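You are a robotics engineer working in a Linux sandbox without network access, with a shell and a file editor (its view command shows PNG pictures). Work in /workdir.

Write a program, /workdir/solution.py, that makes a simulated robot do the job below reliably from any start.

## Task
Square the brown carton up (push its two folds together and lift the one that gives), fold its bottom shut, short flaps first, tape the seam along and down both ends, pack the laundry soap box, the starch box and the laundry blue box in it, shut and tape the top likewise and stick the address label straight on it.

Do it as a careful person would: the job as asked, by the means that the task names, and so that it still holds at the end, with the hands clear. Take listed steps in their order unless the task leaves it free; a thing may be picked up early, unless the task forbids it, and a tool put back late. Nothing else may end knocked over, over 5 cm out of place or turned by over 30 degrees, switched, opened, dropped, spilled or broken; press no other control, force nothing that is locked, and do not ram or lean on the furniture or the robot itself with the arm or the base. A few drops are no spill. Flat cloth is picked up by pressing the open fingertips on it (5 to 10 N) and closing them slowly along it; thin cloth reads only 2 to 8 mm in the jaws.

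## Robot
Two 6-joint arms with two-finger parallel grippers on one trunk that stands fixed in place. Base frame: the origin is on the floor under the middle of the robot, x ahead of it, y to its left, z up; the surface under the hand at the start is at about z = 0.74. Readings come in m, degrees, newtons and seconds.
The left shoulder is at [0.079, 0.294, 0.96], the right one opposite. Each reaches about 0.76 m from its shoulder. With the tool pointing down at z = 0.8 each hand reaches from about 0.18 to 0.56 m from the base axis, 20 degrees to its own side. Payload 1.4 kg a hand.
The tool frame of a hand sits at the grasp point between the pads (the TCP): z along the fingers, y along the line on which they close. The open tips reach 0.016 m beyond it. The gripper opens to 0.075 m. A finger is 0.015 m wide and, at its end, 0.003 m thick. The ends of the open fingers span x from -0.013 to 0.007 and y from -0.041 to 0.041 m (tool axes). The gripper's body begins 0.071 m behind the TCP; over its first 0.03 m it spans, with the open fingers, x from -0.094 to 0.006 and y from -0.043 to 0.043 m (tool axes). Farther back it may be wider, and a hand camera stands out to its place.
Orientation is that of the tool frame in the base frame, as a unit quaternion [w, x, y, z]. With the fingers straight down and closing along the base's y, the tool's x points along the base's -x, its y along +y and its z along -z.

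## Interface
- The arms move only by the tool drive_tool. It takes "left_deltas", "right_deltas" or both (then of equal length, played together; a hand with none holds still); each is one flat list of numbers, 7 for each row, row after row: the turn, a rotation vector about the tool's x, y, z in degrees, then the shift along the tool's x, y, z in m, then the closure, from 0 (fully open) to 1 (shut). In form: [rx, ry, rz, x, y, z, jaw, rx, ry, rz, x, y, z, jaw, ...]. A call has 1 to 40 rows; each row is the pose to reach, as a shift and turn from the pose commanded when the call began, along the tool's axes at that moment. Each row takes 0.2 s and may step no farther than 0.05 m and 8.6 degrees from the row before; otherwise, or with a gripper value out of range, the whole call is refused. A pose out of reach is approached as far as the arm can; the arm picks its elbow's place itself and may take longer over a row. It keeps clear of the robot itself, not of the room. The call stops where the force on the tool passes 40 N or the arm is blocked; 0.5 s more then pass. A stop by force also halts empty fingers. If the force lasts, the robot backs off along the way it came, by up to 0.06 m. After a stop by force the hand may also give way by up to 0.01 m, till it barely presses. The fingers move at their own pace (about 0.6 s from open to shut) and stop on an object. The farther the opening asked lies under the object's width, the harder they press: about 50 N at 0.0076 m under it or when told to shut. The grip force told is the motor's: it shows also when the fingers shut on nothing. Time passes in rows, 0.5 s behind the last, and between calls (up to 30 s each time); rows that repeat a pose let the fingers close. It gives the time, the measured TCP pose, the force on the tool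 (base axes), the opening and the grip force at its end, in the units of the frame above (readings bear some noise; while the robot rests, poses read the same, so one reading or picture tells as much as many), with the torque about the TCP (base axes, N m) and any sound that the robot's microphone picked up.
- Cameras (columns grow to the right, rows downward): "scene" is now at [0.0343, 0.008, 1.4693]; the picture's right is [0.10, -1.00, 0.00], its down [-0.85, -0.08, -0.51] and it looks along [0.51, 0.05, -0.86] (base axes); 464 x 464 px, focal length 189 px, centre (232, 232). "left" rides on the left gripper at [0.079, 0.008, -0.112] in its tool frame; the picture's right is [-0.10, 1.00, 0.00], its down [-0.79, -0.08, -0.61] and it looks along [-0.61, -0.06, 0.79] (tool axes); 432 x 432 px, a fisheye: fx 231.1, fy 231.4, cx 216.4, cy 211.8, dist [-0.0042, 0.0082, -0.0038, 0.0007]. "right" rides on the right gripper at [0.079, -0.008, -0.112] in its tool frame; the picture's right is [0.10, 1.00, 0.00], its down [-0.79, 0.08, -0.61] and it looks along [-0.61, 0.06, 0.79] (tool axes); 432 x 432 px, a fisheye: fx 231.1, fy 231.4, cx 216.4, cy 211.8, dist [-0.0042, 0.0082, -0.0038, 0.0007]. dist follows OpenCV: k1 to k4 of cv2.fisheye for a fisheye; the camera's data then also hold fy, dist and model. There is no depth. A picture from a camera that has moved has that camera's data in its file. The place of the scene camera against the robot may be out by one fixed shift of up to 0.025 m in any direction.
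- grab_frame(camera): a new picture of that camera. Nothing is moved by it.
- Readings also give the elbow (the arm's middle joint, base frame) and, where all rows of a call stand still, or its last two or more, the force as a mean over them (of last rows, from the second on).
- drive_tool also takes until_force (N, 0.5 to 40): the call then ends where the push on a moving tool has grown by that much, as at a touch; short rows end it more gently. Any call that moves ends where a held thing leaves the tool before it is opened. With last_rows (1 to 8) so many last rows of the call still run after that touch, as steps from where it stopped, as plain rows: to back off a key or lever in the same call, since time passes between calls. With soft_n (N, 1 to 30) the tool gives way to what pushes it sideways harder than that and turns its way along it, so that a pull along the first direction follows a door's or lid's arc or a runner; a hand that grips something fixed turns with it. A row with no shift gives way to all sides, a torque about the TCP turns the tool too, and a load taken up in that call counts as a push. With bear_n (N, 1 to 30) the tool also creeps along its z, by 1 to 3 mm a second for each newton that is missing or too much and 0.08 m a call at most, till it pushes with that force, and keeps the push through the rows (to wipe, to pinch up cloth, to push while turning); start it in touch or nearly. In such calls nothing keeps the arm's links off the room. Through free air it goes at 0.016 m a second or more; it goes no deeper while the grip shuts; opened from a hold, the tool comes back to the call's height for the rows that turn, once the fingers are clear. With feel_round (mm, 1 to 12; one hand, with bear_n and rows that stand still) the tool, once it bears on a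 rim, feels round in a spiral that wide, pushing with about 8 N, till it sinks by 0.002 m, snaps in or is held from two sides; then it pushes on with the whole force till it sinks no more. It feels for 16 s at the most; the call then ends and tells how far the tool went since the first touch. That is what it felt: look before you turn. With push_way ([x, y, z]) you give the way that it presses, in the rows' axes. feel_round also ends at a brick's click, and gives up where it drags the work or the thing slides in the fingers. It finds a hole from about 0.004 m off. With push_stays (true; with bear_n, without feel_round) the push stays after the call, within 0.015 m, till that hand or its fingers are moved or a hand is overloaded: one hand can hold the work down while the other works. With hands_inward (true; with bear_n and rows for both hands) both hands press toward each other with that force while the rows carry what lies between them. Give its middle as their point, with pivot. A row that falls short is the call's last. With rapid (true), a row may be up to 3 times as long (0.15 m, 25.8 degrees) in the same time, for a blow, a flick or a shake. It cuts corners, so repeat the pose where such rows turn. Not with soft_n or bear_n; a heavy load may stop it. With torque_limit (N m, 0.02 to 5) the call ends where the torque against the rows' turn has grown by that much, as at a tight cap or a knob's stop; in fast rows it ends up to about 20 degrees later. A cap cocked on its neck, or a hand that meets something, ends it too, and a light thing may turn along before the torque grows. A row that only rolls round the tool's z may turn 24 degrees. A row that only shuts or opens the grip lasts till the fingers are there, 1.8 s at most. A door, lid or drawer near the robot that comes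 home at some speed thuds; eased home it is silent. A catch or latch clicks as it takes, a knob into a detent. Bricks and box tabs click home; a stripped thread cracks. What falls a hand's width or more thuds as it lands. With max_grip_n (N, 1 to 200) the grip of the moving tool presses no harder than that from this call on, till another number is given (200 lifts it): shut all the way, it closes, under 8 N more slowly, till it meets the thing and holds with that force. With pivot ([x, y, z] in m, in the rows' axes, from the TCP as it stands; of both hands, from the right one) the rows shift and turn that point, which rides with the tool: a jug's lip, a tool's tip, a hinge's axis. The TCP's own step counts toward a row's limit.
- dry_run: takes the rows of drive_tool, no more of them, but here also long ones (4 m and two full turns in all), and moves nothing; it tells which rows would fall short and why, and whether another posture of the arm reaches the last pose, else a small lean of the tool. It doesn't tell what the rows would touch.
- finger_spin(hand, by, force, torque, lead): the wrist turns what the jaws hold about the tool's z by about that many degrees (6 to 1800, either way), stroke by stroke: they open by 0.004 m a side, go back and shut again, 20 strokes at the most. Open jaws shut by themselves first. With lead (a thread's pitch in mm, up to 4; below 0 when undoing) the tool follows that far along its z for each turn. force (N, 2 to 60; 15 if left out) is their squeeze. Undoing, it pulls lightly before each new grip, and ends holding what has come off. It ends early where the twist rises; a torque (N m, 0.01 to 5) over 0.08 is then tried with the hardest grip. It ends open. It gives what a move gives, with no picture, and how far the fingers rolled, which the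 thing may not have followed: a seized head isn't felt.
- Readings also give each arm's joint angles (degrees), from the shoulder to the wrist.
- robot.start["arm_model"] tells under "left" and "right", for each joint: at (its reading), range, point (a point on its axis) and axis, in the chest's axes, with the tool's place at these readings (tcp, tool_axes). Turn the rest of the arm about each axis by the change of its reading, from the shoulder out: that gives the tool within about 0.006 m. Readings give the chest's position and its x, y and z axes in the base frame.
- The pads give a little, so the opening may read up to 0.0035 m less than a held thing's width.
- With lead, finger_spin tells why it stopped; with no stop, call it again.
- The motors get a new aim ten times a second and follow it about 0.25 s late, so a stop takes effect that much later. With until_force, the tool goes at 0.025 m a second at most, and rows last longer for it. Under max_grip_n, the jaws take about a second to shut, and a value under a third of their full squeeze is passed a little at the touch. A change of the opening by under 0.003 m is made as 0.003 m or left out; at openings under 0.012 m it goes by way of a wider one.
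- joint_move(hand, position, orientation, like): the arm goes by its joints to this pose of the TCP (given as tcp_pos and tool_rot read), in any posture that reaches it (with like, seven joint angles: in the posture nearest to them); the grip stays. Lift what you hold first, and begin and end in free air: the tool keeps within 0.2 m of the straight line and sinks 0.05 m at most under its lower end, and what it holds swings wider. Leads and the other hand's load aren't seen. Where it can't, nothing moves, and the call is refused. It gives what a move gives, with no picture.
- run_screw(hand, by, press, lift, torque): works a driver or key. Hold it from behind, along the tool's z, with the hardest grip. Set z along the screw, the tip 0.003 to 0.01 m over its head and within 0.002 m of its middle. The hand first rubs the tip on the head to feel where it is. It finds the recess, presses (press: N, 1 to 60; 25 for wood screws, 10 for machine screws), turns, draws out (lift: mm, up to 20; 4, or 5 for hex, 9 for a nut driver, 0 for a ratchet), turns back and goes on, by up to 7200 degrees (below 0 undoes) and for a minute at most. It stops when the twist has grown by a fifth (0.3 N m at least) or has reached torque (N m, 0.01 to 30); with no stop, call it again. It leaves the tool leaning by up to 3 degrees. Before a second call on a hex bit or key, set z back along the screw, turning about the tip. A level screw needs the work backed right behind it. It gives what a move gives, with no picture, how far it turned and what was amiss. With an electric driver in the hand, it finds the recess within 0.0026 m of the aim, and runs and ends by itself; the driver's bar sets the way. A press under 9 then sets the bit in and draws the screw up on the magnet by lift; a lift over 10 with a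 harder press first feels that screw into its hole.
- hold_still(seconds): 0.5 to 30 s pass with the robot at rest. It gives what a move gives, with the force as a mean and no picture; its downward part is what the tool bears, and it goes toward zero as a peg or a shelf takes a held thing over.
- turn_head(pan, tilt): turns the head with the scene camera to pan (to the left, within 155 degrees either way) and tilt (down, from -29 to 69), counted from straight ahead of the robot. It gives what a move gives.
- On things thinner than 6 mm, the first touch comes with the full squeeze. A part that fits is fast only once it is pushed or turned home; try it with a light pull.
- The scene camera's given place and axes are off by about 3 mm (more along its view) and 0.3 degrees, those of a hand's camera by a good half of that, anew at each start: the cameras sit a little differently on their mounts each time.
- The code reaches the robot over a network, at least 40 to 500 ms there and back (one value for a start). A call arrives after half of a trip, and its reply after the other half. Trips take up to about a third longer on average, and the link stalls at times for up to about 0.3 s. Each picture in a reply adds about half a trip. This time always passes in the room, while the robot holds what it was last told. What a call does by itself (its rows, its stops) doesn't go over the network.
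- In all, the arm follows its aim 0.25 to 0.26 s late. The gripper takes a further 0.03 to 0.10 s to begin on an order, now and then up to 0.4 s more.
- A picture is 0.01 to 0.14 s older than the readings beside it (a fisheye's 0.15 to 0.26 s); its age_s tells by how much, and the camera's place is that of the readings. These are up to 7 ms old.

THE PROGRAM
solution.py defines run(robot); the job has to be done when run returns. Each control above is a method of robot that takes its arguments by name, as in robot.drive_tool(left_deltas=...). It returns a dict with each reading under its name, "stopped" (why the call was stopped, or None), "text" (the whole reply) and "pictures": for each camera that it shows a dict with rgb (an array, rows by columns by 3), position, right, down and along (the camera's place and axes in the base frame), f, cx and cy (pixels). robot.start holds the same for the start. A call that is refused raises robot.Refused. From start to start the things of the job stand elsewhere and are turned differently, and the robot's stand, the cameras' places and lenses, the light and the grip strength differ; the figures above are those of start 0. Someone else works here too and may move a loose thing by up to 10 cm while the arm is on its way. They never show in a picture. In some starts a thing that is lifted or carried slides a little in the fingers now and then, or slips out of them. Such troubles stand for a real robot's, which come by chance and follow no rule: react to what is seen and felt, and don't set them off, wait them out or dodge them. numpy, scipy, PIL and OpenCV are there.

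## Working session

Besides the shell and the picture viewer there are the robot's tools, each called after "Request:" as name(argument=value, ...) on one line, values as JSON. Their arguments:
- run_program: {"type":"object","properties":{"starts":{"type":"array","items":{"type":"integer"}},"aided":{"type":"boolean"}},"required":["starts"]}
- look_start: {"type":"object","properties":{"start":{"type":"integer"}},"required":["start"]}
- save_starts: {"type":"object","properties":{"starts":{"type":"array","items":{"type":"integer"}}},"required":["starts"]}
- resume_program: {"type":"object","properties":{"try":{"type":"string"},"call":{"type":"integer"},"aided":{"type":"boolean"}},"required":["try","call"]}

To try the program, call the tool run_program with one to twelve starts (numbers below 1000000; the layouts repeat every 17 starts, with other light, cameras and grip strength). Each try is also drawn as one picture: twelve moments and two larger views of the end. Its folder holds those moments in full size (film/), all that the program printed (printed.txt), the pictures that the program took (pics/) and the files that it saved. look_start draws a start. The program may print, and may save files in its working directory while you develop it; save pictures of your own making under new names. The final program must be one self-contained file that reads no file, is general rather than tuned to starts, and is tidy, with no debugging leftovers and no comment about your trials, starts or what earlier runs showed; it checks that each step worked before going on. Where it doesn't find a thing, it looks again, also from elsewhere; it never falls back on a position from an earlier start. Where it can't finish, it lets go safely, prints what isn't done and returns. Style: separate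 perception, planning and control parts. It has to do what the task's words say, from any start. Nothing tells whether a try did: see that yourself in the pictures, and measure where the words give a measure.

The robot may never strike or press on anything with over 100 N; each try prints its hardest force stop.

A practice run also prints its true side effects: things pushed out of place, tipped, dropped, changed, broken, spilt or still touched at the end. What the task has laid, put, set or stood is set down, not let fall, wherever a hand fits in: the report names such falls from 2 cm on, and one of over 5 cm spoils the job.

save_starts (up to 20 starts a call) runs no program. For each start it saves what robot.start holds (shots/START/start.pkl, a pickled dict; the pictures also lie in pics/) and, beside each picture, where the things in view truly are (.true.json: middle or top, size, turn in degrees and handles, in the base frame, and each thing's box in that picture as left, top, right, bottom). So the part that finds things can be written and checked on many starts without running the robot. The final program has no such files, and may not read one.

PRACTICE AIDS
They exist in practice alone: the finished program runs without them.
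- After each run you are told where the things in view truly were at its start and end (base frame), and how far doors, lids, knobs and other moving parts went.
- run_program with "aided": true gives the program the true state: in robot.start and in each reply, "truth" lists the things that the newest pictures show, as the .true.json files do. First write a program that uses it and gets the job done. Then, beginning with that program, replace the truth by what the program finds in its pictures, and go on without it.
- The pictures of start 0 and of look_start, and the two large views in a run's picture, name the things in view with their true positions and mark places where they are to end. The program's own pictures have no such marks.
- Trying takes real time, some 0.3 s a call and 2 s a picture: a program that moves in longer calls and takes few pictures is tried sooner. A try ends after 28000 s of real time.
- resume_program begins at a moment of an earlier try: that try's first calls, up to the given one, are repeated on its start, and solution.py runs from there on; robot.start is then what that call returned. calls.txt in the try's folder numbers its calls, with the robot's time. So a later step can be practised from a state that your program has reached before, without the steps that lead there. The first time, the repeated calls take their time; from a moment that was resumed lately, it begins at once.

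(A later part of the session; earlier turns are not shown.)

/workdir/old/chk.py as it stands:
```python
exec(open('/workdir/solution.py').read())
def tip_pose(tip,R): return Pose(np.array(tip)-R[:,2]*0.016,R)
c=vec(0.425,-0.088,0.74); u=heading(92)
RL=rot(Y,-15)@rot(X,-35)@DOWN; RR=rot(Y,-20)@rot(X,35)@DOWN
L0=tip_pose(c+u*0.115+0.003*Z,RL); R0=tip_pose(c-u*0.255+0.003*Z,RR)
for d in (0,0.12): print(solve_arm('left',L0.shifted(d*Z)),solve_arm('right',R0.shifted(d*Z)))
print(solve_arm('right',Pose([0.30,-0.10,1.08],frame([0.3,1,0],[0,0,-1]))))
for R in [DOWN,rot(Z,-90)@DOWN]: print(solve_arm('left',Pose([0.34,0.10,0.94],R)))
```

Request:
run_program(starts=[68,69,70,71,72,73,74,75,76,77,78,79], aided=false)

```text
start 68: the program ran to its end; ended at 1094 s after 613 calls; force stops 0; side effects: none; picture: runs/110_start68/film.png
truly, at the start (base frame, m): brown carton middle [0.445, -0.088, 0.742], turned -88.0 degrees; laundry soap box middle [0.358, 0.17, 0.755], turned -145.0 degrees; brown carton inside top [0.403, -0.09, 0.813], turned -88.0 degrees; starch box middle [0.535, 0.088, 0.758], turned -168.0 degrees; laundry blue box middle [0.346, 0.267, 0.757], turned 44.0 degrees; address label middle [0.499, 0.217, 0.815], turned -71.0 degrees; brown carton left bottom flap middle [0.364, -0.061, 0.748], turned to 0.0 degrees (shut 90.0, open 0.0); brown carton front bottom flap middle [0.361, -0.092, 0.742], turned to 0.0 degrees (shut 90.0, open 0.0); brown carton left wall middle [0.444, -0.058, 0.748], turned to 2.0 degrees (shut 90.0, open 0.0); brown carton back bottom flap middle [0.366, -0.231, 0.751], turned to 0.0 degrees (shut 90.0, open 0.0); brown carton back wall middle [0.45, -0.228, 0.751], turned to 178.0 degrees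 (shut 90.0, open 0.0); brown carton left top flap middle [0.524, -0.055, 0.748], turned to 0.0 degrees (shut 90.0, open 0.0); brown carton front top flap middle [0.529, -0.085, 0.742], turned to 0.0 degrees (shut 90.0, open 0.0); brown carton back top flap middle [0.534, -0.225, 0.751], turned to 0.0 degrees (shut 90.0, open 0.0); label feeder middle [0.523, 0.225, 0.777], turned -71.0 degrees; leaflet middle [0.745, -0.131, 0.873], turned -93.0 degrees
truly, at the end (base frame, m): brown carton middle [0.485, -0.117, 0.79], turned -53.0 degrees; brown carton inside top [0.427, -0.16, 0.748], turned -53.0 degrees; address label middle [0.442, -0.148, 0.84], turned -145.0 degrees
truly, parts that move: brown carton left bottom flap turns from 90 (shut) to 0 (open) degrees: 0 at the start, 0 to 139.6 on the way, 89.7 at the end; brown carton front bottom flap turns from 90 (shut) to 0 (open) degrees: 0 at the start, -1.5 to 90.4 on the way, 90 at the end; brown carton left wall turns from 90 (shut) to 0 (open) degrees: 2 at the start, 2 to 135 on the way, 87.2 at the end; brown carton back bottom flap turns from 90 (shut) to 0 (open) degrees: 0 at the start, -18.4 to 90.3 on the way, 90 at the end; brown carton back wall turns from 90 (shut) to 0 (open) degrees: 178 at the start, 45 to 178 on the way, 92.8 at the end; brown carton left top flap turns from 90 (shut) to 0 (open) degrees: 0 at the start, 0 to 127.6 on the way, 90 at the end; brown carton front top flap turns from 90 (shut) to 0 (open) degrees: 0 at the start, -21.2 to 90.3 on the way, 90.3 at the end; brown carton back top flap turns from 90 (shut) to 0 (open) degrees: 0 at the start, 0 to 90.4 on the way, 90.1 at the end
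Mishap: a move was stopped in row 6 (right hand): the held thing left the tool; the commanded pose is now the measured one
Mishap: a move was stopped in row 13 (right hand): the held thing left the tool; the commanded pose is now the measured one
Mishap: can't make out how the tape gun lies
The label covers 107% of its size on the carton and is 1.1 degrees off straight.
The carton is packed, taped and labelled.

start 69: the program ran to its end; ended at 1045 s after 556 calls; force stops 0; side effects: none; picture: runs/110_start69/film.png
truly, at the start (base frame, m): laundry soap box middle [0.372, 0.26, 0.755], turned -2.0 degrees; brown carton inside top [0.504, -0.099, 0.813], turned -122.0 degrees; starch box middle [0.349, -0.026, 0.758], turned 8.0 degrees; laundry blue box middle [0.432, 0.166, 0.757], turned -160.0 degrees; address label middle [0.57, 0.127, 0.815], turned -57.0 degrees; brown carton back bottom flap middle [0.394, -0.195, 0.751], turned to 0.0 degrees (shut 90.0, open 0.0); brown carton right bottom flap middle [0.381, -0.223, 0.744], turned to -0.0 degrees (shut 90.0, open 0.0); brown carton front bottom flap middle [0.469, -0.077, 0.742], turned to 0.0 degrees (shut 90.0, open 0.0); brown carton left bottom flap middle [0.488, -0.054, 0.748], turned to 0.0 degrees (shut 90.0, open 0.0); brown carton back wall middle [0.465, -0.24, 0.751], turned to 178.0 degrees (shut 90.0, open 0.0); brown carton left wall middle [0.556, -0.096, 0.748], turned to 2.0 degrees (shut 90.0, open 0.0); label feeder middle [0.592, 0.142, 0.777], turned -57.0 degrees; brown carton back top flap middle [0.536, -0.285, 0.751], turned to 0.0 degrees (shut 90.0, open 0.0); brown carton left top flap middle [0.623, -0.139, 0.748], turned to 0.0 degrees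 (shut 90.0, open 0.0)
truly, at the end (base frame, m): brown carton middle [0.386, -0.223, 0.79], turned 128.0 degrees; brown carton inside top [0.442, -0.179, 0.748], turned 128.0 degrees; address label middle [0.421, -0.194, 0.84], turned -143.0 degrees
truly, parts that move: brown carton back bottom flap turns from 90 (shut) to 0 (open) degrees: 0 at the start, -18.2 to 90.4 on the way, 90 at the end; brown carton right bottom flap turns from 90 (shut) to 0 (open) degrees: -0 at the start, -1.5 to 143 on the way, 89.7 at the end; brown carton front bottom flap turns from 90 (shut) to 0 (open) degrees: 0 at the start, -1.5 to 90.4 on the way, 90 at the end; brown carton left bottom flap turns from 90 (shut) to 0 (open) degrees: 0 at the start, 0 to 142.4 on the way, 89.7 at the end; brown carton back wall turns from 90 (shut) to 0 (open) degrees: 178 at the start, 45 to 178 on the way, 92.8 at the end; brown carton left wall turns from 90 (shut) to 0 (open) degrees: 2 at the start, 2 to 135 on the way, 87.2 at the end; brown carton back top flap turns from 90 (shut) to 0 (open) degrees: 0 at the start, -21.5 to 90.4 on the way, 90.2 at the end; brown carton left top flap turns from 90 (shut) to 0 (open) degrees: 0 at the start, -0.1 to 129.2 on the way, 89.9 at the end
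The label covers 103% of its size on the carton and is 0.7 degrees off straight.
The carton is packed, taped and labelled.

start 70: the program ran to its end; ended at 1033 s after 568 calls; force stops 0; side effects: none; picture: runs/110_start70/film.png
truly, at the start (base frame, m): laundry soap box middle [0.445, 0.152, 0.755], turned 131.0 degrees; brown carton inside top [0.41, -0.292, 0.813], turned -93.0 degrees; starch box middle [0.403, -0.06, 0.758], turned -54.0 degrees; laundry blue box middle [0.668, 0.045, 0.757], turned 52.0 degrees; address label middle [0.546, -0.097, 0.815], turned -78.0 degrees; brown carton left bottom flap middle [0.374, -0.26, 0.748], turned to 0.0 degrees (shut 90.0, open 0.0); brown carton front bottom flap middle [0.368, -0.29, 0.742], turned to 0.0 degrees (shut 90.0, open 0.0); brown carton left wall middle [0.454, -0.263, 0.748], turned to 2.0 degrees (shut 90.0, open 0.0); brown carton back bottom flap middle [0.362, -0.429, 0.751], turned to 0.0 degrees (shut 90.0, open 0.0); brown carton back wall middle [0.445, -0.433, 0.751], turned to 178.0 degrees (shut 90.0, open 0.0); brown carton left top flap middle [0.533, -0.267, 0.748], turned to 0.0 degrees (shut 90.0, open 0.0); brown carton front top flap middle [0.536, -0.298, 0.742], turned to 0.0 degrees (shut 90.0, open 0.0); brown carton back top flap middle [0.529, -0.437, 0.751], turned to 0.0 degrees (shut 90.0, open 0.0); label feeder middle [0.571, -0.091, 0.777], turned -78.0 degrees
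truly, at the end (base frame, m): brown carton middle [0.507, -0.229, 0.79], turned -61.0 degrees; address label middle [0.464, -0.253, 0.84], turned -151.0 degrees; brown carton back wall middle [0.384, -0.303, 0.79], turned to 92.8 degrees (shut 90.0, open 0.0); brown carton back top flap middle [0.416, -0.286, 0.838], turned to 90.1 degrees (shut 90.0, open 0.0); brown carton right top flap middle [0.476, -0.325, 0.834], turned to 90.0 degrees (shut 90.0, open 0.0)
truly, parts that move: brown carton left bottom flap turns from 90 (shut) to 0 (open) degrees: 0 at the start, 0 to 138.8 on the way, 89.7 at the end; brown carton front bottom flap turns from 90 (shut) to 0 (open) degrees: 0 at the start, -1.5 to 90.4 on the way, 90 at the end; brown carton left wall turns from 90 (shut) to 0 (open) degrees: 2 at the start, 2 to 135 on the way, 87.2 at the end; brown carton back bottom flap turns from 90 (shut) to 0 (open) degrees: 0 at the start, -17 to 90.4 on the way, 90 at the end; brown carton back wall turns from 90 (shut) to 0 (open) degrees: 178 at the start, 45 to 178 on the way, 92.8 at the end; brown carton left top flap turns from 90 (shut) to 0 (open) degrees: 0 at the start, 0 to 129.5 on the way, 90 at the end; brown carton front top flap turns from 90 (shut) to 0 (open) degrees: 0 at the start, -7.6 to 90.3 on the way, 90.3 at the end; brown carton back top flap turns from 90 (shut) to 0 (open) degrees: 0 at the start, 0 to 90.4 on the way, 90.1 at the end
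The label covers 104% of its size on the carton and is 0.0 degrees off straight.
The carton is packed, taped and labelled.

start 71: the program ran to its end; ended at 1039 s after 541 calls; force stops 0; side effects: none; picture: runs/110_start71/film.png
truly, at the start (base frame, m): brown carton middle [0.382, -0.169, 0.742], turned -62.0 degrees; laundry soap box middle [0.408, 0.114, 0.755], turned -2.0 degrees; brown carton inside top [0.345, -0.189, 0.813], turned -62.0 degrees; starch box middle [0.368, 0.264, 0.758], turned 86.0 degrees; laundry blue box middle [0.298, 0.144, 0.757], turned -147.0 degrees; address label middle [0.58, 0.116, 0.815], turned -66.0 degrees; brown carton left bottom flap middle [0.297, -0.181, 0.748], turned to 0.0 degrees (shut 90.0, open 0.0); brown carton left wall middle [0.367, -0.143, 0.748], turned to 2.0 degrees (shut 90.0, open 0.0); brown carton front bottom flap middle [0.308, -0.209, 0.742], turned to 0.0 degrees (shut 90.0, open 0.0); brown carton left top flap middle [0.438, -0.105, 0.748], turned to 0.0 degrees (shut 90.0, open 0.0); brown carton front top flap middle [0.456, -0.13, 0.742], turned to 0.0 degrees (shut 90.0, open 0.0); brown carton back bottom flap middle [0.374, -0.332, 0.751], turned to 0.0 degrees (shut 90.0, open 0.0); brown carton back wall middle [0.448, -0.293, 0.751], turned to 178.0 degrees (shut 90.0, open 0.0); label feeder middle [0.603, 0.127, 0.777], turned -66.0 degrees; brown carton back top flap middle [0.522, -0.253, 0.751], turned to 0.0 degrees (shut 90.0, open 0.0)
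truly, at the end (base frame, m): brown carton middle [0.455, -0.113, 0.79], turned -54.0 degrees; brown carton inside top [0.397, -0.155, 0.748], turned -54.0 degrees; address label middle [0.417, -0.142, 0.84], turned -144.0 degrees; blue tape gun middle [0.437, -0.502, 0.769], turned 6.0 degrees; brown carton back wall middle [0.343, -0.203, 0.79], turned to 92.8 degrees (shut 90.0, open 0.0)
truly, parts that move: brown carton left bottom flap turns from 90 (shut) to 0 (open) degrees: 0 at the start, 0 to 138.6 on the way, 89.7 at the end; brown carton left wall turns from 90 (shut) to 0 (open) degrees: 2 at the start, 2 to 135 on the way, 87.2 at the end; brown carton front bottom flap turns from 90 (shut) to 0 (open) degrees: 0 at the start, -1.5 to 90.4 on the way, 90 at the end; brown carton left top flap turns from 90 (shut) to 0 (open) degrees: 0 at the start, 0 to 128.5 on the way, 90 at the end; brown carton front top flap turns from 90 (shut) to 0 (open) degrees: 0 at the start, -21.2 to 90.3 on the way, 90.3 at the end; brown carton back bottom flap turns from 90 (shut) to 0 (open) degrees: 0 at the start, -18.5 to 90.3 on the way, 90 at the end; brown carton back wall turns from 90 (shut) to 0 (open) degrees: 178 at the start, 45 to 178 on the way, 92.8 at the end; brown carton back top flap turns from 90 (shut) to 0 (open) degrees: 0 at the start, 0 to 90.4 on the way, 90.1 at the end
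Mishap: a move was stopped in row 6 (right hand): the held thing left the tool; the commanded pose is now the measured one
The label covers 106% of its size on the carton and is 0.0 degrees off straight.
The carton is packed, taped and labelled.

start 72: the program ran to its end; ended at 1043 s after 539 calls; force stops 0; side effects: none; picture: runs/110_start72/film.png
truly, at the start (base frame, m): brown carton middle [0.47, -0.187, 0.742], turned -85.0 degrees; laundry soap box middle [0.387, 0.256, 0.755], turned -7.0 degrees; brown carton inside top [0.428, -0.191, 0.813], turned -85.0 degrees; starch box middle [0.484, 0.056, 0.758], turned 106.0 degrees; laundry blue box middle [0.477, -0.032, 0.757], turned 16.0 degrees; address label middle [0.588, 0.15, 0.815], turned -97.0 degrees; brown carton left bottom flap middle [0.388, -0.165, 0.748], turned to 0.0 degrees (shut 90.0, open 0.0); brown carton front bottom flap middle [0.387, -0.195, 0.742], turned to 0.0 degrees (shut 90.0, open 0.0); brown carton left wall middle [0.467, -0.157, 0.748], turned to 2.0 degrees (shut 90.0, open 0.0); brown carton back bottom flap middle [0.4, -0.334, 0.751], turned to 0.0 degrees (shut 90.0, open 0.0); brown carton back wall middle [0.484, -0.326, 0.751], turned to 178.0 degrees (shut 90.0, open 0.0); brown carton left top flap middle [0.547, -0.149, 0.748], turned to 0.0 degrees (shut 90.0, open 0.0); brown carton front top flap middle [0.554, -0.179, 0.742], turned to 0.0 degrees (shut 90.0, open 0.0); brown carton back top flap middle [0.567, -0.318, 0.751], turned to 0.0 degrees (shut 90.0, open 0.0); blue tape gun middle [0.488, -0.503, 0.769], turned 5.0 degrees
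truly, at the end (base frame, m): brown carton middle [0.488, -0.111, 0.79], turned -53.0 degrees; brown carton inside top [0.431, -0.154, 0.748], turned -53.0 degrees; address label middle [0.45, -0.14, 0.84], turned -144.0 degrees
truly, parts that move: brown carton left bottom flap turns from 90 (shut) to 0 (open) degrees: 0 at the start, 0 to 141.3 on the way, 89.7 at the end; brown carton front bottom flap turns from 90 (shut) to 0 (open) degrees: 0 at the start, -1.5 to 90.3 on the way, 90 at the end; brown carton left wall turns from 90 (shut) to 0 (open) degrees: 2 at the start, 2 to 135 on the way, 87.2 at the end; brown carton back bottom flap turns from 90 (shut) to 0 (open) degrees: 0 at the start, -15.9 to 90.4 on the way, 90 at the end; brown carton back wall turns from 90 (shut) to 0 (open) degrees: 178 at the start, 45 to 178 on the way, 92.8 at the end; brown carton left top flap turns from 90 (shut) to 0 (open) degrees: 0 at the start, 0 to 130.2 on the way, 90 at the end; brown carton front top flap turns from 90 (shut) to 0 (open) degrees: 0 at the start, -20.1 to 90.4 on the way, 90.3 at the end; brown carton back top flap turns from 90 (shut) to 0 (open) degrees: 0 at the start, -0.2 to 90.3 on the way, 90.1 at the end
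The label covers 104% of its size on the carton and is 0.0 degrees off straight.
The carton is packed, taped and labelled.

start 73: the program ran to its end; ended at 972 s after 542 calls; force stops 0; side effects: none; picture: runs/110_start73/film.png
truly, at the start (base frame, m): brown carton middle [0.431, -0.103, 0.742], turned -56.0 degrees; laundry soap box middle [0.341, 0.11, 0.755], turned -89.0 degrees; brown carton inside top [0.396, -0.127, 0.813], turned -56.0 degrees; starch box middle [0.489, 0.152, 0.758], turned 89.0 degrees; laundry blue box middle [0.408, 0.132, 0.757], turned -81.0 degrees; address label middle [0.597, 0.08, 0.815], turned -90.0 degrees; brown carton left bottom flap middle [0.347, -0.123, 0.748], turned to 0.0 degrees (shut 90.0, open 0.0); brown carton front bottom flap middle [0.361, -0.15, 0.742], turned to 0.0 degrees (shut 90.0, open 0.0); brown carton left wall middle [0.414, -0.078, 0.748], turned to 2.0 degrees (shut 90.0, open 0.0); brown carton back bottom flap middle [0.438, -0.266, 0.751], turned to 0.0 degrees (shut 90.0, open 0.0); brown carton back wall middle [0.508, -0.22, 0.751], turned to 178.0 degrees (shut 90.0, open 0.0); brown carton left top flap middle [0.481, -0.034, 0.748], turned to 0.0 degrees (shut 90.0, open 0.0); brown carton front top flap middle [0.5, -0.057, 0.742], turned to 0.0 degrees (shut 90.0, open 0.0); brown carton back top flap middle [0.578, -0.173, 0.751], turned to 0.0 degrees (shut 90.0, open 0.0); label feeder middle [0.623, 0.08, 0.777], turned -90.0 degrees
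truly, at the end (base frame, m): brown carton middle [0.473, -0.091, 0.79], turned -53.0 degrees; brown carton inside top [0.416, -0.134, 0.748], turned -53.0 degrees; address label middle [0.433, -0.123, 0.84], turned -146.0 degrees
truly, parts that move: brown carton left bottom flap turns from 90 (shut) to 0 (open) degrees: 0 at the start, 0 to 140.5 on the way, 89.7 at the end; brown carton front bottom flap turns from 90 (shut) to 0 (open) degrees: 0 at the start, -1.5 to 90.4 on the way, 90 at the end; brown carton left wall turns from 90 (shut) to 0 (open) degrees: 2 at the start, 2 to 135 on the way, 87.2 at the end; brown carton back bottom flap turns from 90 (shut) to 0 (open) degrees: 0 at the start, -19.6 to 90.3 on the way, 90 at the end; brown carton back wall turns from 90 (shut) to 0 (open) degrees: 178 at the start, 45 to 178 on the way, 92.8 at the end; brown carton left top flap turns from 90 (shut) to 0 (open) degrees: 0 at the start, 0 to 129.6 on the way, 90 at the end; brown carton front top flap turns from 90 (shut) to 0 (open) degrees: 0 at the start, -20.8 to 90.3 on the way, 90.3 at the end; brown carton back top flap turns from 90 (shut) to 0 (open) degrees: 0 at the start, 0 to 90.4 on the way, 90.1 at the end
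The label covers 106% of its size on the carton and is 2.5 degrees off straight.
The carton is packed, taped and labelled.

start 74: the program ran to its end; ended at 1024 s after 578 calls; force stops 0; side effects: none; picture: runs/110_start74/film.png
truly, at the start (base frame, m): brown carton middle [0.52, -0.168, 0.742], turned -125.0 degrees; laundry soap box middle [0.31, -0.007, 0.755], turned -36.0 degrees; brown carton inside top [0.486, -0.144, 0.813], turned -125.0 degrees; starch box middle [0.46, 0.056, 0.758], turned -74.0 degrees; laundry blue box middle [0.33, 0.202, 0.757], turned 34.0 degrees; address label middle [0.566, 0.073, 0.815], turned -90.0 degrees; brown carton back bottom flap middle [0.372, -0.235, 0.751], turned to 0.0 degrees (shut 90.0, open 0.0); brown carton right bottom flap middle [0.358, -0.262, 0.744], turned to -0.0 degrees (shut 90.0, open 0.0); brown carton back wall middle [0.441, -0.283, 0.751], turned to 178.0 degrees (shut 90.0, open 0.0); brown carton front bottom flap middle [0.452, -0.12, 0.742], turned to 0.0 degrees (shut 90.0, open 0.0); brown carton left bottom flap middle [0.472, -0.098, 0.748], turned to 0.0 degrees (shut 90.0, open 0.0); brown carton left wall middle [0.538, -0.143, 0.748], turned to 2.0 degrees (shut 90.0, open 0.0); brown carton back top flap middle [0.51, -0.331, 0.751], turned to 0.0 degrees (shut 90.0, open 0.0); brown carton front top flap middle [0.589, -0.216, 0.742], turned to 0.0 degrees (shut 90.0, open 0.0); brown carton left top flap middle [0.603, -0.189, 0.748], turned to 0.0 degrees (shut 90.0, open 0.0); blue tape gun middle [0.438, -0.553, 0.769], turned 5.0 degrees
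truly, at the end (base frame, m): brown carton middle [0.35, -0.226, 0.79], turned 127.0 degrees; brown carton inside top [0.407, -0.182, 0.748], turned 127.0 degrees; address label middle [0.385, -0.198, 0.841], turned -143.0 degrees; blue tape gun middle [0.439, -0.558, 0.769], turned 7.0 degrees; brown carton front top flap middle [0.378, -0.204, 0.838], turned to 90.3 degrees (shut 90.0, open 0.0)
truly, parts that move: brown carton back bottom flap turns from 90 (shut) to 0 (open) degrees: 0 at the start, -17.5 to 90.4 on the way, 90 at the end; brown carton right bottom flap turns from 90 (shut) to 0 (open) degrees: -0 at the start, -0.8 to 139.7 on the way, 89.7 at the end; brown carton back wall turns from 90 (shut) to 0 (open) degrees: 178 at the start, 45 to 178 on the way, 92.8 at the end; brown carton front bottom flap turns from 90 (shut) to 0 (open) degrees: 0 at the start, -1.5 to 90.3 on the way, 90 at the end; brown carton left bottom flap turns from 90 (shut) to 0 (open) degrees: 0 at the start, 0 to 139.4 on the way, 89.7 at the end; brown carton left wall turns from 90 (shut) to 0 (open) degrees: 2 at the start, 2 to 135 on the way, 87.2 at the end; brown carton back top flap turns from 90 (shut) to 0 (open) degrees: 0 at the start, -20.8 to 90.3 on the way, 90.2 at the end; brown carton front top flap turns from 90 (shut) to 0 (open) degrees: 0 at the start, -0.4 to 90.4 on the way, 90.3 at the end
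Mishap: a move was stopped in row 5 (right hand): the held thing left the tool; the commanded pose is now the measured one
The label covers 104% of its size on the carton and is 0.0 degrees off straight.
The carton is packed, taped and labelled.

start 75: the program ran to its end; ended at 1239 s after 627 calls; force stops 0; side effects: none; picture: runs/110_start75/film.png
truly, at the start (base frame, m): brown carton middle [0.397, -0.125, 0.742], turned -75.0 degrees; laundry soap box middle [0.339, 0.067, 0.755], turned 33.0 degrees; brown carton inside top [0.357, -0.136, 0.813], turned -75.0 degrees; starch box middle [0.447, 0.081, 0.758], turned 113.0 degrees; laundry blue box middle [0.377, 0.215, 0.757], turned -156.0 degrees; address label middle [0.559, 0.081, 0.815], turned -119.0 degrees; brown carton front bottom flap middle [0.316, -0.147, 0.742], turned to 0.0 degrees (shut 90.0, open 0.0); brown carton back bottom flap middle [0.352, -0.282, 0.751], turned to 0.0 degrees (shut 90.0, open 0.0); brown carton left bottom flap middle [0.312, -0.117, 0.748], turned to 0.0 degrees (shut 90.0, open 0.0); brown carton back wall middle [0.433, -0.26, 0.751], turned to 178.0 degrees (shut 90.0, open 0.0); brown carton left wall middle [0.389, -0.096, 0.748], turned to 2.0 degrees (shut 90.0, open 0.0); brown carton front top flap middle [0.478, -0.103, 0.742], turned to 0.0 degrees (shut 90.0, open 0.0); brown carton left top flap middle [0.467, -0.075, 0.748], turned to 0.0 degrees (shut 90.0, open 0.0); brown carton back top flap middle [0.514, -0.239, 0.751], turned to 0.0 degrees (shut 90.0, open 0.0); blue tape gun middle [0.438, -0.503, 0.769], turned 5.0 degrees; label feeder middle [0.581, 0.068, 0.777], turned -119.0 degrees
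truly, at the end (base frame, m): brown carton middle [0.483, -0.103, 0.79], turned -53.0 degrees; brown carton inside top [0.426, -0.146, 0.748], turned -53.0 degrees; address label middle [0.445, -0.133, 0.84], turned -143.0 degrees; blue tape gun middle [0.441, -0.507, 0.769], turned 6.0 degrees
truly, parts that move: brown carton front bottom flap turns from 90 (shut) to 0 (open) degrees: 0 at the start, -1.5 to 90.4 on the way, 90 at the end; brown carton back bottom flap turns from 90 (shut) to 0 (open) degrees: 0 at the start, -18.5 to 90.4 on the way, 90 at the end; brown carton left bottom flap turns from 90 (shut) to 0 (open) degrees: 0 at the start, 0 to 140.7 on the way, 89.7 at the end; brown carton back wall turns from 90 (shut) to 0 (open) degrees: 178 at the start, 45 to 178 on the way, 91.7 at the end; brown carton left wall turns from 90 (shut) to 0 (open) degrees: 2 at the start, 2 to 135 on the way, 88.3 at the end; brown carton front top flap turns from 90 (shut) to 0 (open) degrees: 0 at the start, -20.6 to 90.4 on the way, 90.3 at the end; brown carton left top flap turns from 90 (shut) to 0 (open) degrees: 0 at the start, 0 to 131.1 on the way, 90 at the end; brown carton back top flap turns from 90 (shut) to 0 (open) degrees: 0 at the start, 0 to 90.4 on the way, 90 at the end
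Mishap: a move was stopped in row 19 (right hand): the held thing left the tool; the commanded pose is now the measured one
Mishap: something is in the way of the right hand
The label covers 104% of its size on the carton and is 0.0 degrees off straight.
The carton is packed, taped and labelled.

start 76: the program ran to its end; ended at 1170 s after 630 calls; force stops 0; side effects: none; picture: runs/110_start76/film.png
truly, at the start (base frame, m): brown carton middle [0.44, -0.169, 0.742], turned -70.0 degrees; laundry soap box middle [0.411, 0.012, 0.755], turned -26.0 degrees; brown carton inside top [0.4, -0.183, 0.813], turned -70.0 degrees; starch box middle [0.353, 0.116, 0.758], turned 15.0 degrees; laundry blue box middle [0.467, 0.197, 0.757], turned -88.0 degrees; address label middle [0.598, 0.075, 0.815], turned -120.0 degrees; brown carton left bottom flap middle [0.354, -0.168, 0.748], turned to 0.0 degrees (shut 90.0, open 0.0); brown carton front bottom flap middle [0.361, -0.197, 0.742], turned to 0.0 degrees (shut 90.0, open 0.0); brown carton left wall middle [0.43, -0.141, 0.748], turned to 2.0 degrees (shut 90.0, open 0.0); brown carton left top flap middle [0.505, -0.113, 0.748], turned to 0.0 degrees (shut 90.0, open 0.0); brown carton back bottom flap middle [0.409, -0.329, 0.751], turned to 0.0 degrees (shut 90.0, open 0.0); brown carton front top flap middle [0.519, -0.14, 0.742], turned to 0.0 degrees (shut 90.0, open 0.0); brown carton back wall middle [0.488, -0.3, 0.751], turned to 178.0 degrees (shut 90.0, open 0.0); brown carton back top flap middle [0.566, -0.272, 0.751], turned to 0.0 degrees (shut 90.0, open 0.0); label feeder middle [0.621, 0.062, 0.777], turned -120.0 degrees
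truly, at the end (base frame, m): brown carton middle [0.482, -0.091, 0.79], turned -54.0 degrees; brown carton inside top [0.424, -0.133, 0.748], turned -54.0 degrees; address label middle [0.447, -0.119, 0.84], turned -143.0 degrees
truly, parts that move: brown carton left bottom flap turns from 90 (shut) to 0 (open) degrees: 0 at the start, 0 to 142.7 on the way, 89.7 at the end; brown carton front bottom flap turns from 90 (shut) to 0 (open) degrees: 0 at the start, -1.5 to 90.4 on the way, 90 at the end; brown carton left wall turns from 90 (shut) to 0 (open) degrees: 2 at the start, 2 to 135 on the way, 87.6 at the end; brown carton left top flap turns from 90 (shut) to 0 (open) degrees: 0 at the start, 0 to 130.4 on the way, 90 at the end; brown carton back bottom flap turns from 90 (shut) to 0 (open) degrees: 0 at the start, -16.2 to 90.4 on the way, 90 at the end; brown carton front top flap turns from 90 (shut) to 0 (open) degrees: 0 at the start, -22.3 to 90.3 on the way, 90.3 at the end; brown carton back wall turns from 90 (shut) to 0 (open) degrees: 178 at the start, 45 to 178 on the way, 92.4 at the end; brown carton back top flap turns from 90 (shut) to 0 (open) degrees: 0 at the start, 0 to 90.4 on the way, 90.1 at the end
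Mishap: a move was stopped in row 5 (left hand): the held thing left the tool; the commanded pose is now the measured one
Mishap: a move was stopped in row 5 (left hand): the held thing left the tool; the commanded pose is now the measured one
Mishap: a move was stopped in row 22 (right hand): the held thing left the tool; the commanded pose is now the measured one
The label covers 104% of its size on the carton and is 0.0 degrees off straight.
The carton is packed, taped and labelled.

start 77: the program ran to its end; ended at 941 s after 549 calls; force stops 0; side effects: none; picture: runs/110_start77/film.png
truly, at the start (base frame, m): brown carton middle [0.389, -0.046, 0.742], turned -104.0 degrees; laundry soap box middle [0.346, 0.198, 0.755], turned -71.0 degrees; brown carton inside top [0.348, -0.036, 0.813], turned -104.0 degrees; starch box middle [0.322, 0.378, 0.758], turned -30.0 degrees; laundry blue box middle [0.469, 0.107, 0.757], turned -4.0 degrees; address label middle [0.52, 0.222, 0.815], turned -98.0 degrees; brown carton front bottom flap middle [0.308, -0.026, 0.742], turned to 0.0 degrees (shut 90.0, open 0.0); brown carton back bottom flap middle [0.275, -0.162, 0.751], turned to 0.0 degrees (shut 90.0, open 0.0); brown carton left bottom flap middle [0.319, 0.002, 0.748], turned to 0.0 degrees (shut 90.0, open 0.0); brown carton back wall middle [0.356, -0.182, 0.751], turned to 178.0 degrees (shut 90.0, open 0.0); brown carton left wall middle [0.396, -0.017, 0.748], turned to 2.0 degrees (shut 90.0, open 0.0); brown carton left top flap middle [0.474, -0.035, 0.748], turned to 0.0 degrees (shut 90.0, open 0.0); brown carton front top flap middle [0.471, -0.066, 0.742], turned to 0.0 degrees (shut 90.0, open 0.0); brown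 carton back top flap middle [0.438, -0.202, 0.751], turned to 0.0 degrees (shut 90.0, open 0.0); blue tape gun middle [0.388, -0.403, 0.769], turned 5.0 degrees; leaflet middle [0.682, -0.115, 0.873], turned -95.0 degrees
truly, at the end (base frame, m): brown carton middle [0.466, -0.094, 0.79], turned -54.0 degrees; brown carton inside top [0.407, -0.136, 0.748], turned -54.0 degrees; address label middle [0.428, -0.121, 0.841], turned -143.0 degrees; blue tape gun middle [0.391, -0.404, 0.769], turned 6.0 degrees; brown carton back wall middle [0.353, -0.183, 0.79], turned to 92.8 degrees (shut 90.0, open 0.0)
truly, parts that move: brown carton front bottom flap turns from 90 (shut) to 0 (open) degrees: 0 at the start, -1.5 to 90.4 on the way, 90 at the end; brown carton back bottom flap turns from 90 (shut) to 0 (open) degrees: 0 at the start, -17.5 to 90.3 on the way, 90 at the end; brown carton left bottom flap turns from 90 (shut) to 0 (open) degrees: 0 at the start, 0 to 142.7 on the way, 89.7 at the end; brown carton back wall turns from 90 (shut) to 0 (open) degrees: 178 at the start, 45 to 178 on the way, 92.8 at the end; brown carton left wall turns from 90 (shut) to 0 (open) degrees: 2 at the start, 2 to 135 on the way, 87.2 at the end; brown carton left top flap turns from 90 (shut) to 0 (open) degrees: 0 at the start, 0 to 131 on the way, 90 at the end; brown carton front top flap turns from 90 (shut) to 0 (open) degrees: 0 at the start, -20.9 to 90.3 on the way, 90.3 at the end; brown carton back top flap turns from 90 (shut) to 0 (open) degrees: 0 at the start, 0 to 90.4 on the way, 90.1 at the end
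The label covers 104% of its size on the carton and is 0.0 degrees off straight.
The carton is packed, taped and labelled.

start 78: the program ran to its end; ended at 1008 s after 549 calls; force stops 0; side effects: none; picture: runs/110_start78/film.png
truly, at the start (base frame, m): brown carton middle [0.333, 0.02, 0.742], turned -66.0 degrees; laundry soap box middle [0.253, 0.214, 0.755], turned -147.0 degrees; brown carton inside top [0.294, 0.003, 0.813], turned -66.0 degrees; starch box middle [0.361, 0.224, 0.758], turned -14.0 degrees; laundry blue box middle [0.283, 0.36, 0.757], turned -176.0 degrees; address label middle [0.483, 0.223, 0.815], turned -53.0 degrees; brown carton left bottom flap middle [0.247, 0.015, 0.748], turned to 0.0 degrees (shut 90.0, open 0.0); brown carton front bottom flap middle [0.256, -0.015, 0.742], turned to 0.0 degrees (shut 90.0, open 0.0); brown carton left wall middle [0.32, 0.047, 0.748], turned to 2.0 degrees (shut 90.0, open 0.0); brown carton back bottom flap middle [0.314, -0.142, 0.751], turned to 0.0 degrees (shut 90.0, open 0.0); brown carton left top flap middle [0.393, 0.08, 0.748], turned to 0.0 degrees (shut 90.0, open 0.0); brown carton back wall middle [0.39, -0.107, 0.751], turned to 178.0 degrees (shut 90.0, open 0.0); brown carton front top flap middle [0.409, 0.055, 0.742], turned to 0.0 degrees (shut 90.0, open 0.0); brown carton back top flap middle [0.467, -0.073, 0.751], turned to 0.0 degrees (shut 90.0, open 0.0); label feeder middle [0.504, 0.239, 0.777], turned -53.0 degrees
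truly, at the end (base frame, m): brown carton middle [0.489, -0.094, 0.79], turned -54.0 degrees; brown carton inside top [0.431, -0.136, 0.748], turned -54.0 degrees; address label middle [0.45, -0.124, 0.84], turned -145.0 degrees; blue tape gun middle [0.39, -0.406, 0.769], turned 6.0 degrees
truly, parts that move: brown carton left bottom flap turns from 90 (shut) to 0 (open) degrees: 0 at the start, 0 to 144.2 on the way, 89.7 at the end; brown carton front bottom flap turns from 90 (shut) to 0 (open) degrees: 0 at the start, -1.5 to 90.4 on the way, 90 at the end; brown carton left wall turns from 90 (shut) to 0 (open) degrees: 2 at the start, 2 to 135 on the way, 87.9 at the end; brown carton back bottom flap turns from 90 (shut) to 0 (open) degrees: 0 at the start, -29.3 to 90.4 on the way, 90 at the end; brown carton left top flap turns from 90 (shut) to 0 (open) degrees: 0 at the start, 0 to 132.8 on the way, 90 at the end; brown carton back wall turns from 90 (shut) to 0 (open) degrees: 178 at the start, 45 to 178 on the way, 92.1 at the end; brown carton front top flap turns from 90 (shut) to 0 (open) degrees: 0 at the start, -20.8 to 90.4 on the way, 90.3 at the end; brown carton back top flap turns from 90 (shut) to 0 (open) degrees: 0 at the start, -1.5 to 90.4 on the way, 90.1 at the end
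Mishap: the starch box has been moved
The label covers 105% of its size on the carton and is 0.0 degrees off straight.
The carton is packed, taped and labelled.

start 79: the program ran to its end; ended at 1168 s after 553 calls; force stops 0; side effects: none; picture: runs/110_start79/film.png
truly, at the start (base frame, m): laundry soap box middle [0.473, 0.226, 0.755], turned 20.0 degrees; brown carton inside top [0.497, -0.076, 0.813], turned -130.0 degrees; starch box middle [0.391, 0.1, 0.758], turned 167.0 degrees; laundry blue box middle [0.365, 0.196, 0.757], turned -122.0 degrees; address label middle [0.636, 0.173, 0.815], turned -95.0 degrees; brown carton back bottom flap middle [0.375, -0.156, 0.751], turned to 0.0 degrees (shut 90.0, open 0.0); brown carton back wall middle [0.439, -0.21, 0.751], turned to 178.0 degrees (shut 90.0, open 0.0); brown carton back top flap middle [0.503, -0.264, 0.751], turned to 0.0 degrees (shut 90.0, open 0.0); brown carton front bottom flap middle [0.465, -0.049, 0.742], turned to 0.0 degrees (shut 90.0, open 0.0); brown carton left bottom flap middle [0.487, -0.028, 0.748], turned to 0.0 degrees (shut 90.0, open 0.0); brown carton left wall middle [0.548, -0.08, 0.748], turned to 2.0 degrees (shut 90.0, open 0.0); brown carton front top flap middle [0.593, -0.157, 0.742], turned to 0.0 degrees (shut 90.0, open 0.0); brown carton left top flap middle [0.609, -0.131, 0.748], turned to 0.0 degrees (shut 90.0, open 0.0); blue tape gun middle [0.538, -0.503, 0.769], turned 5.0 degrees; label feeder middle [0.662, 0.171, 0.777], turned -95.0 degrees
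truly, at the end (base frame, m): brown carton middle [0.421, -0.208, 0.79], turned 128.0 degrees; brown carton inside top [0.478, -0.164, 0.748], turned 128.0 degrees; address label middle [0.462, -0.179, 0.84], turned -142.0 degrees
truly, parts that move: brown carton back bottom flap turns from 90 (shut) to 0 (open) degrees: 0 at the start, -15.9 to 90.4 on the way, 90 at the end; brown carton back wall turns from 90 (shut) to 0 (open) degrees: 178 at the start, 45 to 178 on the way, 91.6 at the end; brown carton back top flap turns from 90 (shut) to 0 (open) degrees: 0 at the start, -14 to 90.4 on the way, 90.2 at the end; brown carton front bottom flap turns from 90 (shut) to 0 (open) degrees: 0 at the start, -1.5 to 90.3 on the way, 90 at the end; brown carton left bottom flap turns from 90 (shut) to 0 (open) degrees: 0 at the start, 0 to 140.8 on the way, 89.7 at the end; brown carton left wall turns from 90 (shut) to 0 (open) degrees: 2 at the start, 2 to 135 on the way, 88.4 at the end; brown carton front top flap turns from 90 (shut) to 0 (open) degrees: 0 at the start, 0 to 90.4 on the way, 90.3 at the end; brown carton left top flap turns from 90 (shut) to 0 (open) degrees: 0 at the start, -0.3 to 128.6 on the way, 89.9 at the end
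The label covers 107% of its size on the carton and is 0.0 degrees off straight.
The carton is packed, taped and labelled.
```

```bash
cd /workdir; cat chk.py; cat chk2.py; python3 chk.py 110 68 69 70 71; cp v/m.png v/m1.png; python3 chk.py 110 72 73 74 75; cp v/m.png v/m2.png; python3 chk.py 110 76 77 78 79; cp v/m.png v/m3.png; python3 chk2.py 110 68 69 70 71 72 73 74 75 76 77 78 79
```

```text
#!/usr/bin/env python3
"""chk.py RUNPREFIX n...: tape ends (bottom l/r, top l/r) and label for each start"""
import sys,glob,os,cv2,numpy as np
rows=[]; S=int(os.environ.get('S',300))
for n in sys.argv[2:]:
    d=f'runs/{sys.argv[1]}_start{n}'
    fs=sorted(glob.glob(d+'/pics/*.png'),key=lambda f:int(os.path.basename(f).split('_')[0]))
    kinds=[os.path.basename(f)[:-4].split('_')[1] for f in fs]
    picks=[];run=0;armed=False
    for i,k in enumerate(kinds):
        if k=='right':
            run+=1
            if run>=12: armed=True
        else: run=0
        if armed and kinds[i:i+3]==['scene','left','right']:
            picks+= [i+1,i+2]; armed=False
    last=max(i for i,k in enumerate(kinds) if k=='right')
    # the label picture is the one before the gun is put back
    print(n,[os.path.basename(fs[i]) for i in picks],[os.path.basename(f)[:-4] for f in fs[-7:]])
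    ims=[]
    for i in (picks[:2]+picks[-2:]):
        im=cv2.imread(fs[i])[60:360,66:366]
        im=cv2.resize(im,(S,S),interpolation=cv2.INTER_CUBIC); cv2.putText(im,f'{n} '+os.path.basename(fs[i])[:-4],(3,16),0,0.55,(0,0,255),2); ims.append(im)
    rows.append(np.hstack(ims))
cv2.imwrite('v/m.png',np.vstack(rows))
#!/usr/bin/env python3
"""chk2.py RUNPREFIX n...: picture with most of three colours inside (last before top flaps) and label close-up"""
import sys,glob,os,cv2,numpy as np,json
S=int(os.environ.get('S',300)); ins=[]; lab=[]
for n in sys.argv[2:]:
    d=f'runs/{sys.argv[1]}_start{n}'
    fs=sorted(glob.glob(d+'/pics/*.png'),key=lambda f:int(os.path.basename(f).split('_')[0]))
    best=(-1,None)
    for f in fs[len(fs)//2:]:
        if 'scene' in f: continue
        im=cv2.imread(f); h=cv2.cvtColor(im,cv2.COLOR_BGR2HSV).astype(int)
        c=h[70:300,100:340]
        red=(((c[...,0]<6)|(c[...,0]>172))&(c[...,1]>150)&(c[...,2]>30)).sum()
        blue=((c[...,0]>98)&(c[...,0]<125)&(c[...,1]>130)&(c[...,2]>30)).sum()
        green=((c[...,0]>48)&(c[...,0]<85)&(c[...,1]>150)&(c[...,2]>25)).sum()
        brown=((c[...,0]>9)&(c[...,0]<24)&(c[...,1]>80)).mean()
        s=min(red,blue,green)
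        if s>15 and brown>0.3: best=(s,f)
    f=best[1] or fs[0]
    im=cv2.resize(cv2.imread(f)[40:340,66:366],(S,S)); cv2.putText(im,f'{n} '+os.path.basename(f)[:-4],(3,16),0,0.55,(0,0,255),2); ins.append(im)
    f=fs[-3] if False else None
    best=(-1,None)
    for g in fs[-6:]:
        im=cv2.imread(g); h=cv2.cvtColor(im,cv2.COLOR_BGR2HSV).astype(int)[100:260,140:290]
        w=((h[...,1]<70)&(h[...,2]>140)).mean()*((h[...,0]>9)&(h[...,0]<24)&(h[...,1]>90)).mean()
        if w>best[0]: best=(w,g)
    f=best[1]
    im=cv2.resize(cv2.imread(f)[40:340,66:366],(S,S)); cv2.putText(im,f'{n} '+os.path.basename(f)[:-4],(3,16),0,0.55,(0,0,255),2); lab.append(im)
for name,ims in (('in',ins),('lab',lab)):
    while len(ims)%4: ims.append(ims[0]*0)
    cv2.imwrite(f'v/{name}.png',np.vstack([np.hstack(ims[i:i+4]) for i in range(0,len(ims),4)]))
68 ['267_left.png', '270_right.png', '619_left.png', '622_right.png'] ['634_left', '647_right', '649_right', '651_right', '656_right', '658_right', '663_right']
69 ['274_left.png', '277_right.png', '561_left.png', '564_right.png'] ['576_left', '589_right', '591_right', '593_right', '598_right', '600_right', '605_right']
70 ['263_left.png', '266_right.png', '569_left.png', '572_right.png'] ['585_left', '598_right', '600_right', '602_right', '607_right', '610_right', '615_right']
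71 ['266_left.png', '269_right.png', '548_left.png', '551_right.png'] ['562_left', '575_right', '577_right', '579_right', '584_right', '586_right', '593_right']
72 ['262_left.png', '265_right.png', '545_left.png', '548_right.png'] ['560_left', '574_right', '576_right', '578_right', '583_right', '585_right', '591_right']
73 ['250_left.png', '253_right.png', '544_left.png', '547_right.png'] ['563_left', '577_right', '579_right', '581_right', '587_right', '589_right', '595_right']
74 ['273_left.png', '276_right.png', '575_left.png', '578_right.png'] ['590_left', '605_right', '607_right', '609_right', '614_right', '616_right', '622_right']
75 ['265_left.png', '268_right.png', '634_left.png', '637_right.png'] ['648_left', '662_right', '664_right', '666_right', '671_right', '673_right', '678_right']
76 ['266_left.png', '269_right.png', '635_left.png', '638_right.png'] ['651_left', '664_right', '666_right', '668_right', '673_right', '675_right', '680_right']
77 ['250_left.png', '253_right.png', '552_left.png', '555_right.png'] ['569_left', '582_right', '584_right', '586_right', '591_right', '594_right', '599_right']
78 ['253_left.png', '256_right.png', '552_left.png', '555_right.png'] ['567_left', '581_right', '583_right', '585_right', '590_right', '592_right', '597_right']
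79 ['276_left.png', '279_right.png', '561_left.png', '564_right.png'] ['576_left', '590_right', '592_right', '594_right', '599_right', '601_right', '608_right']
```

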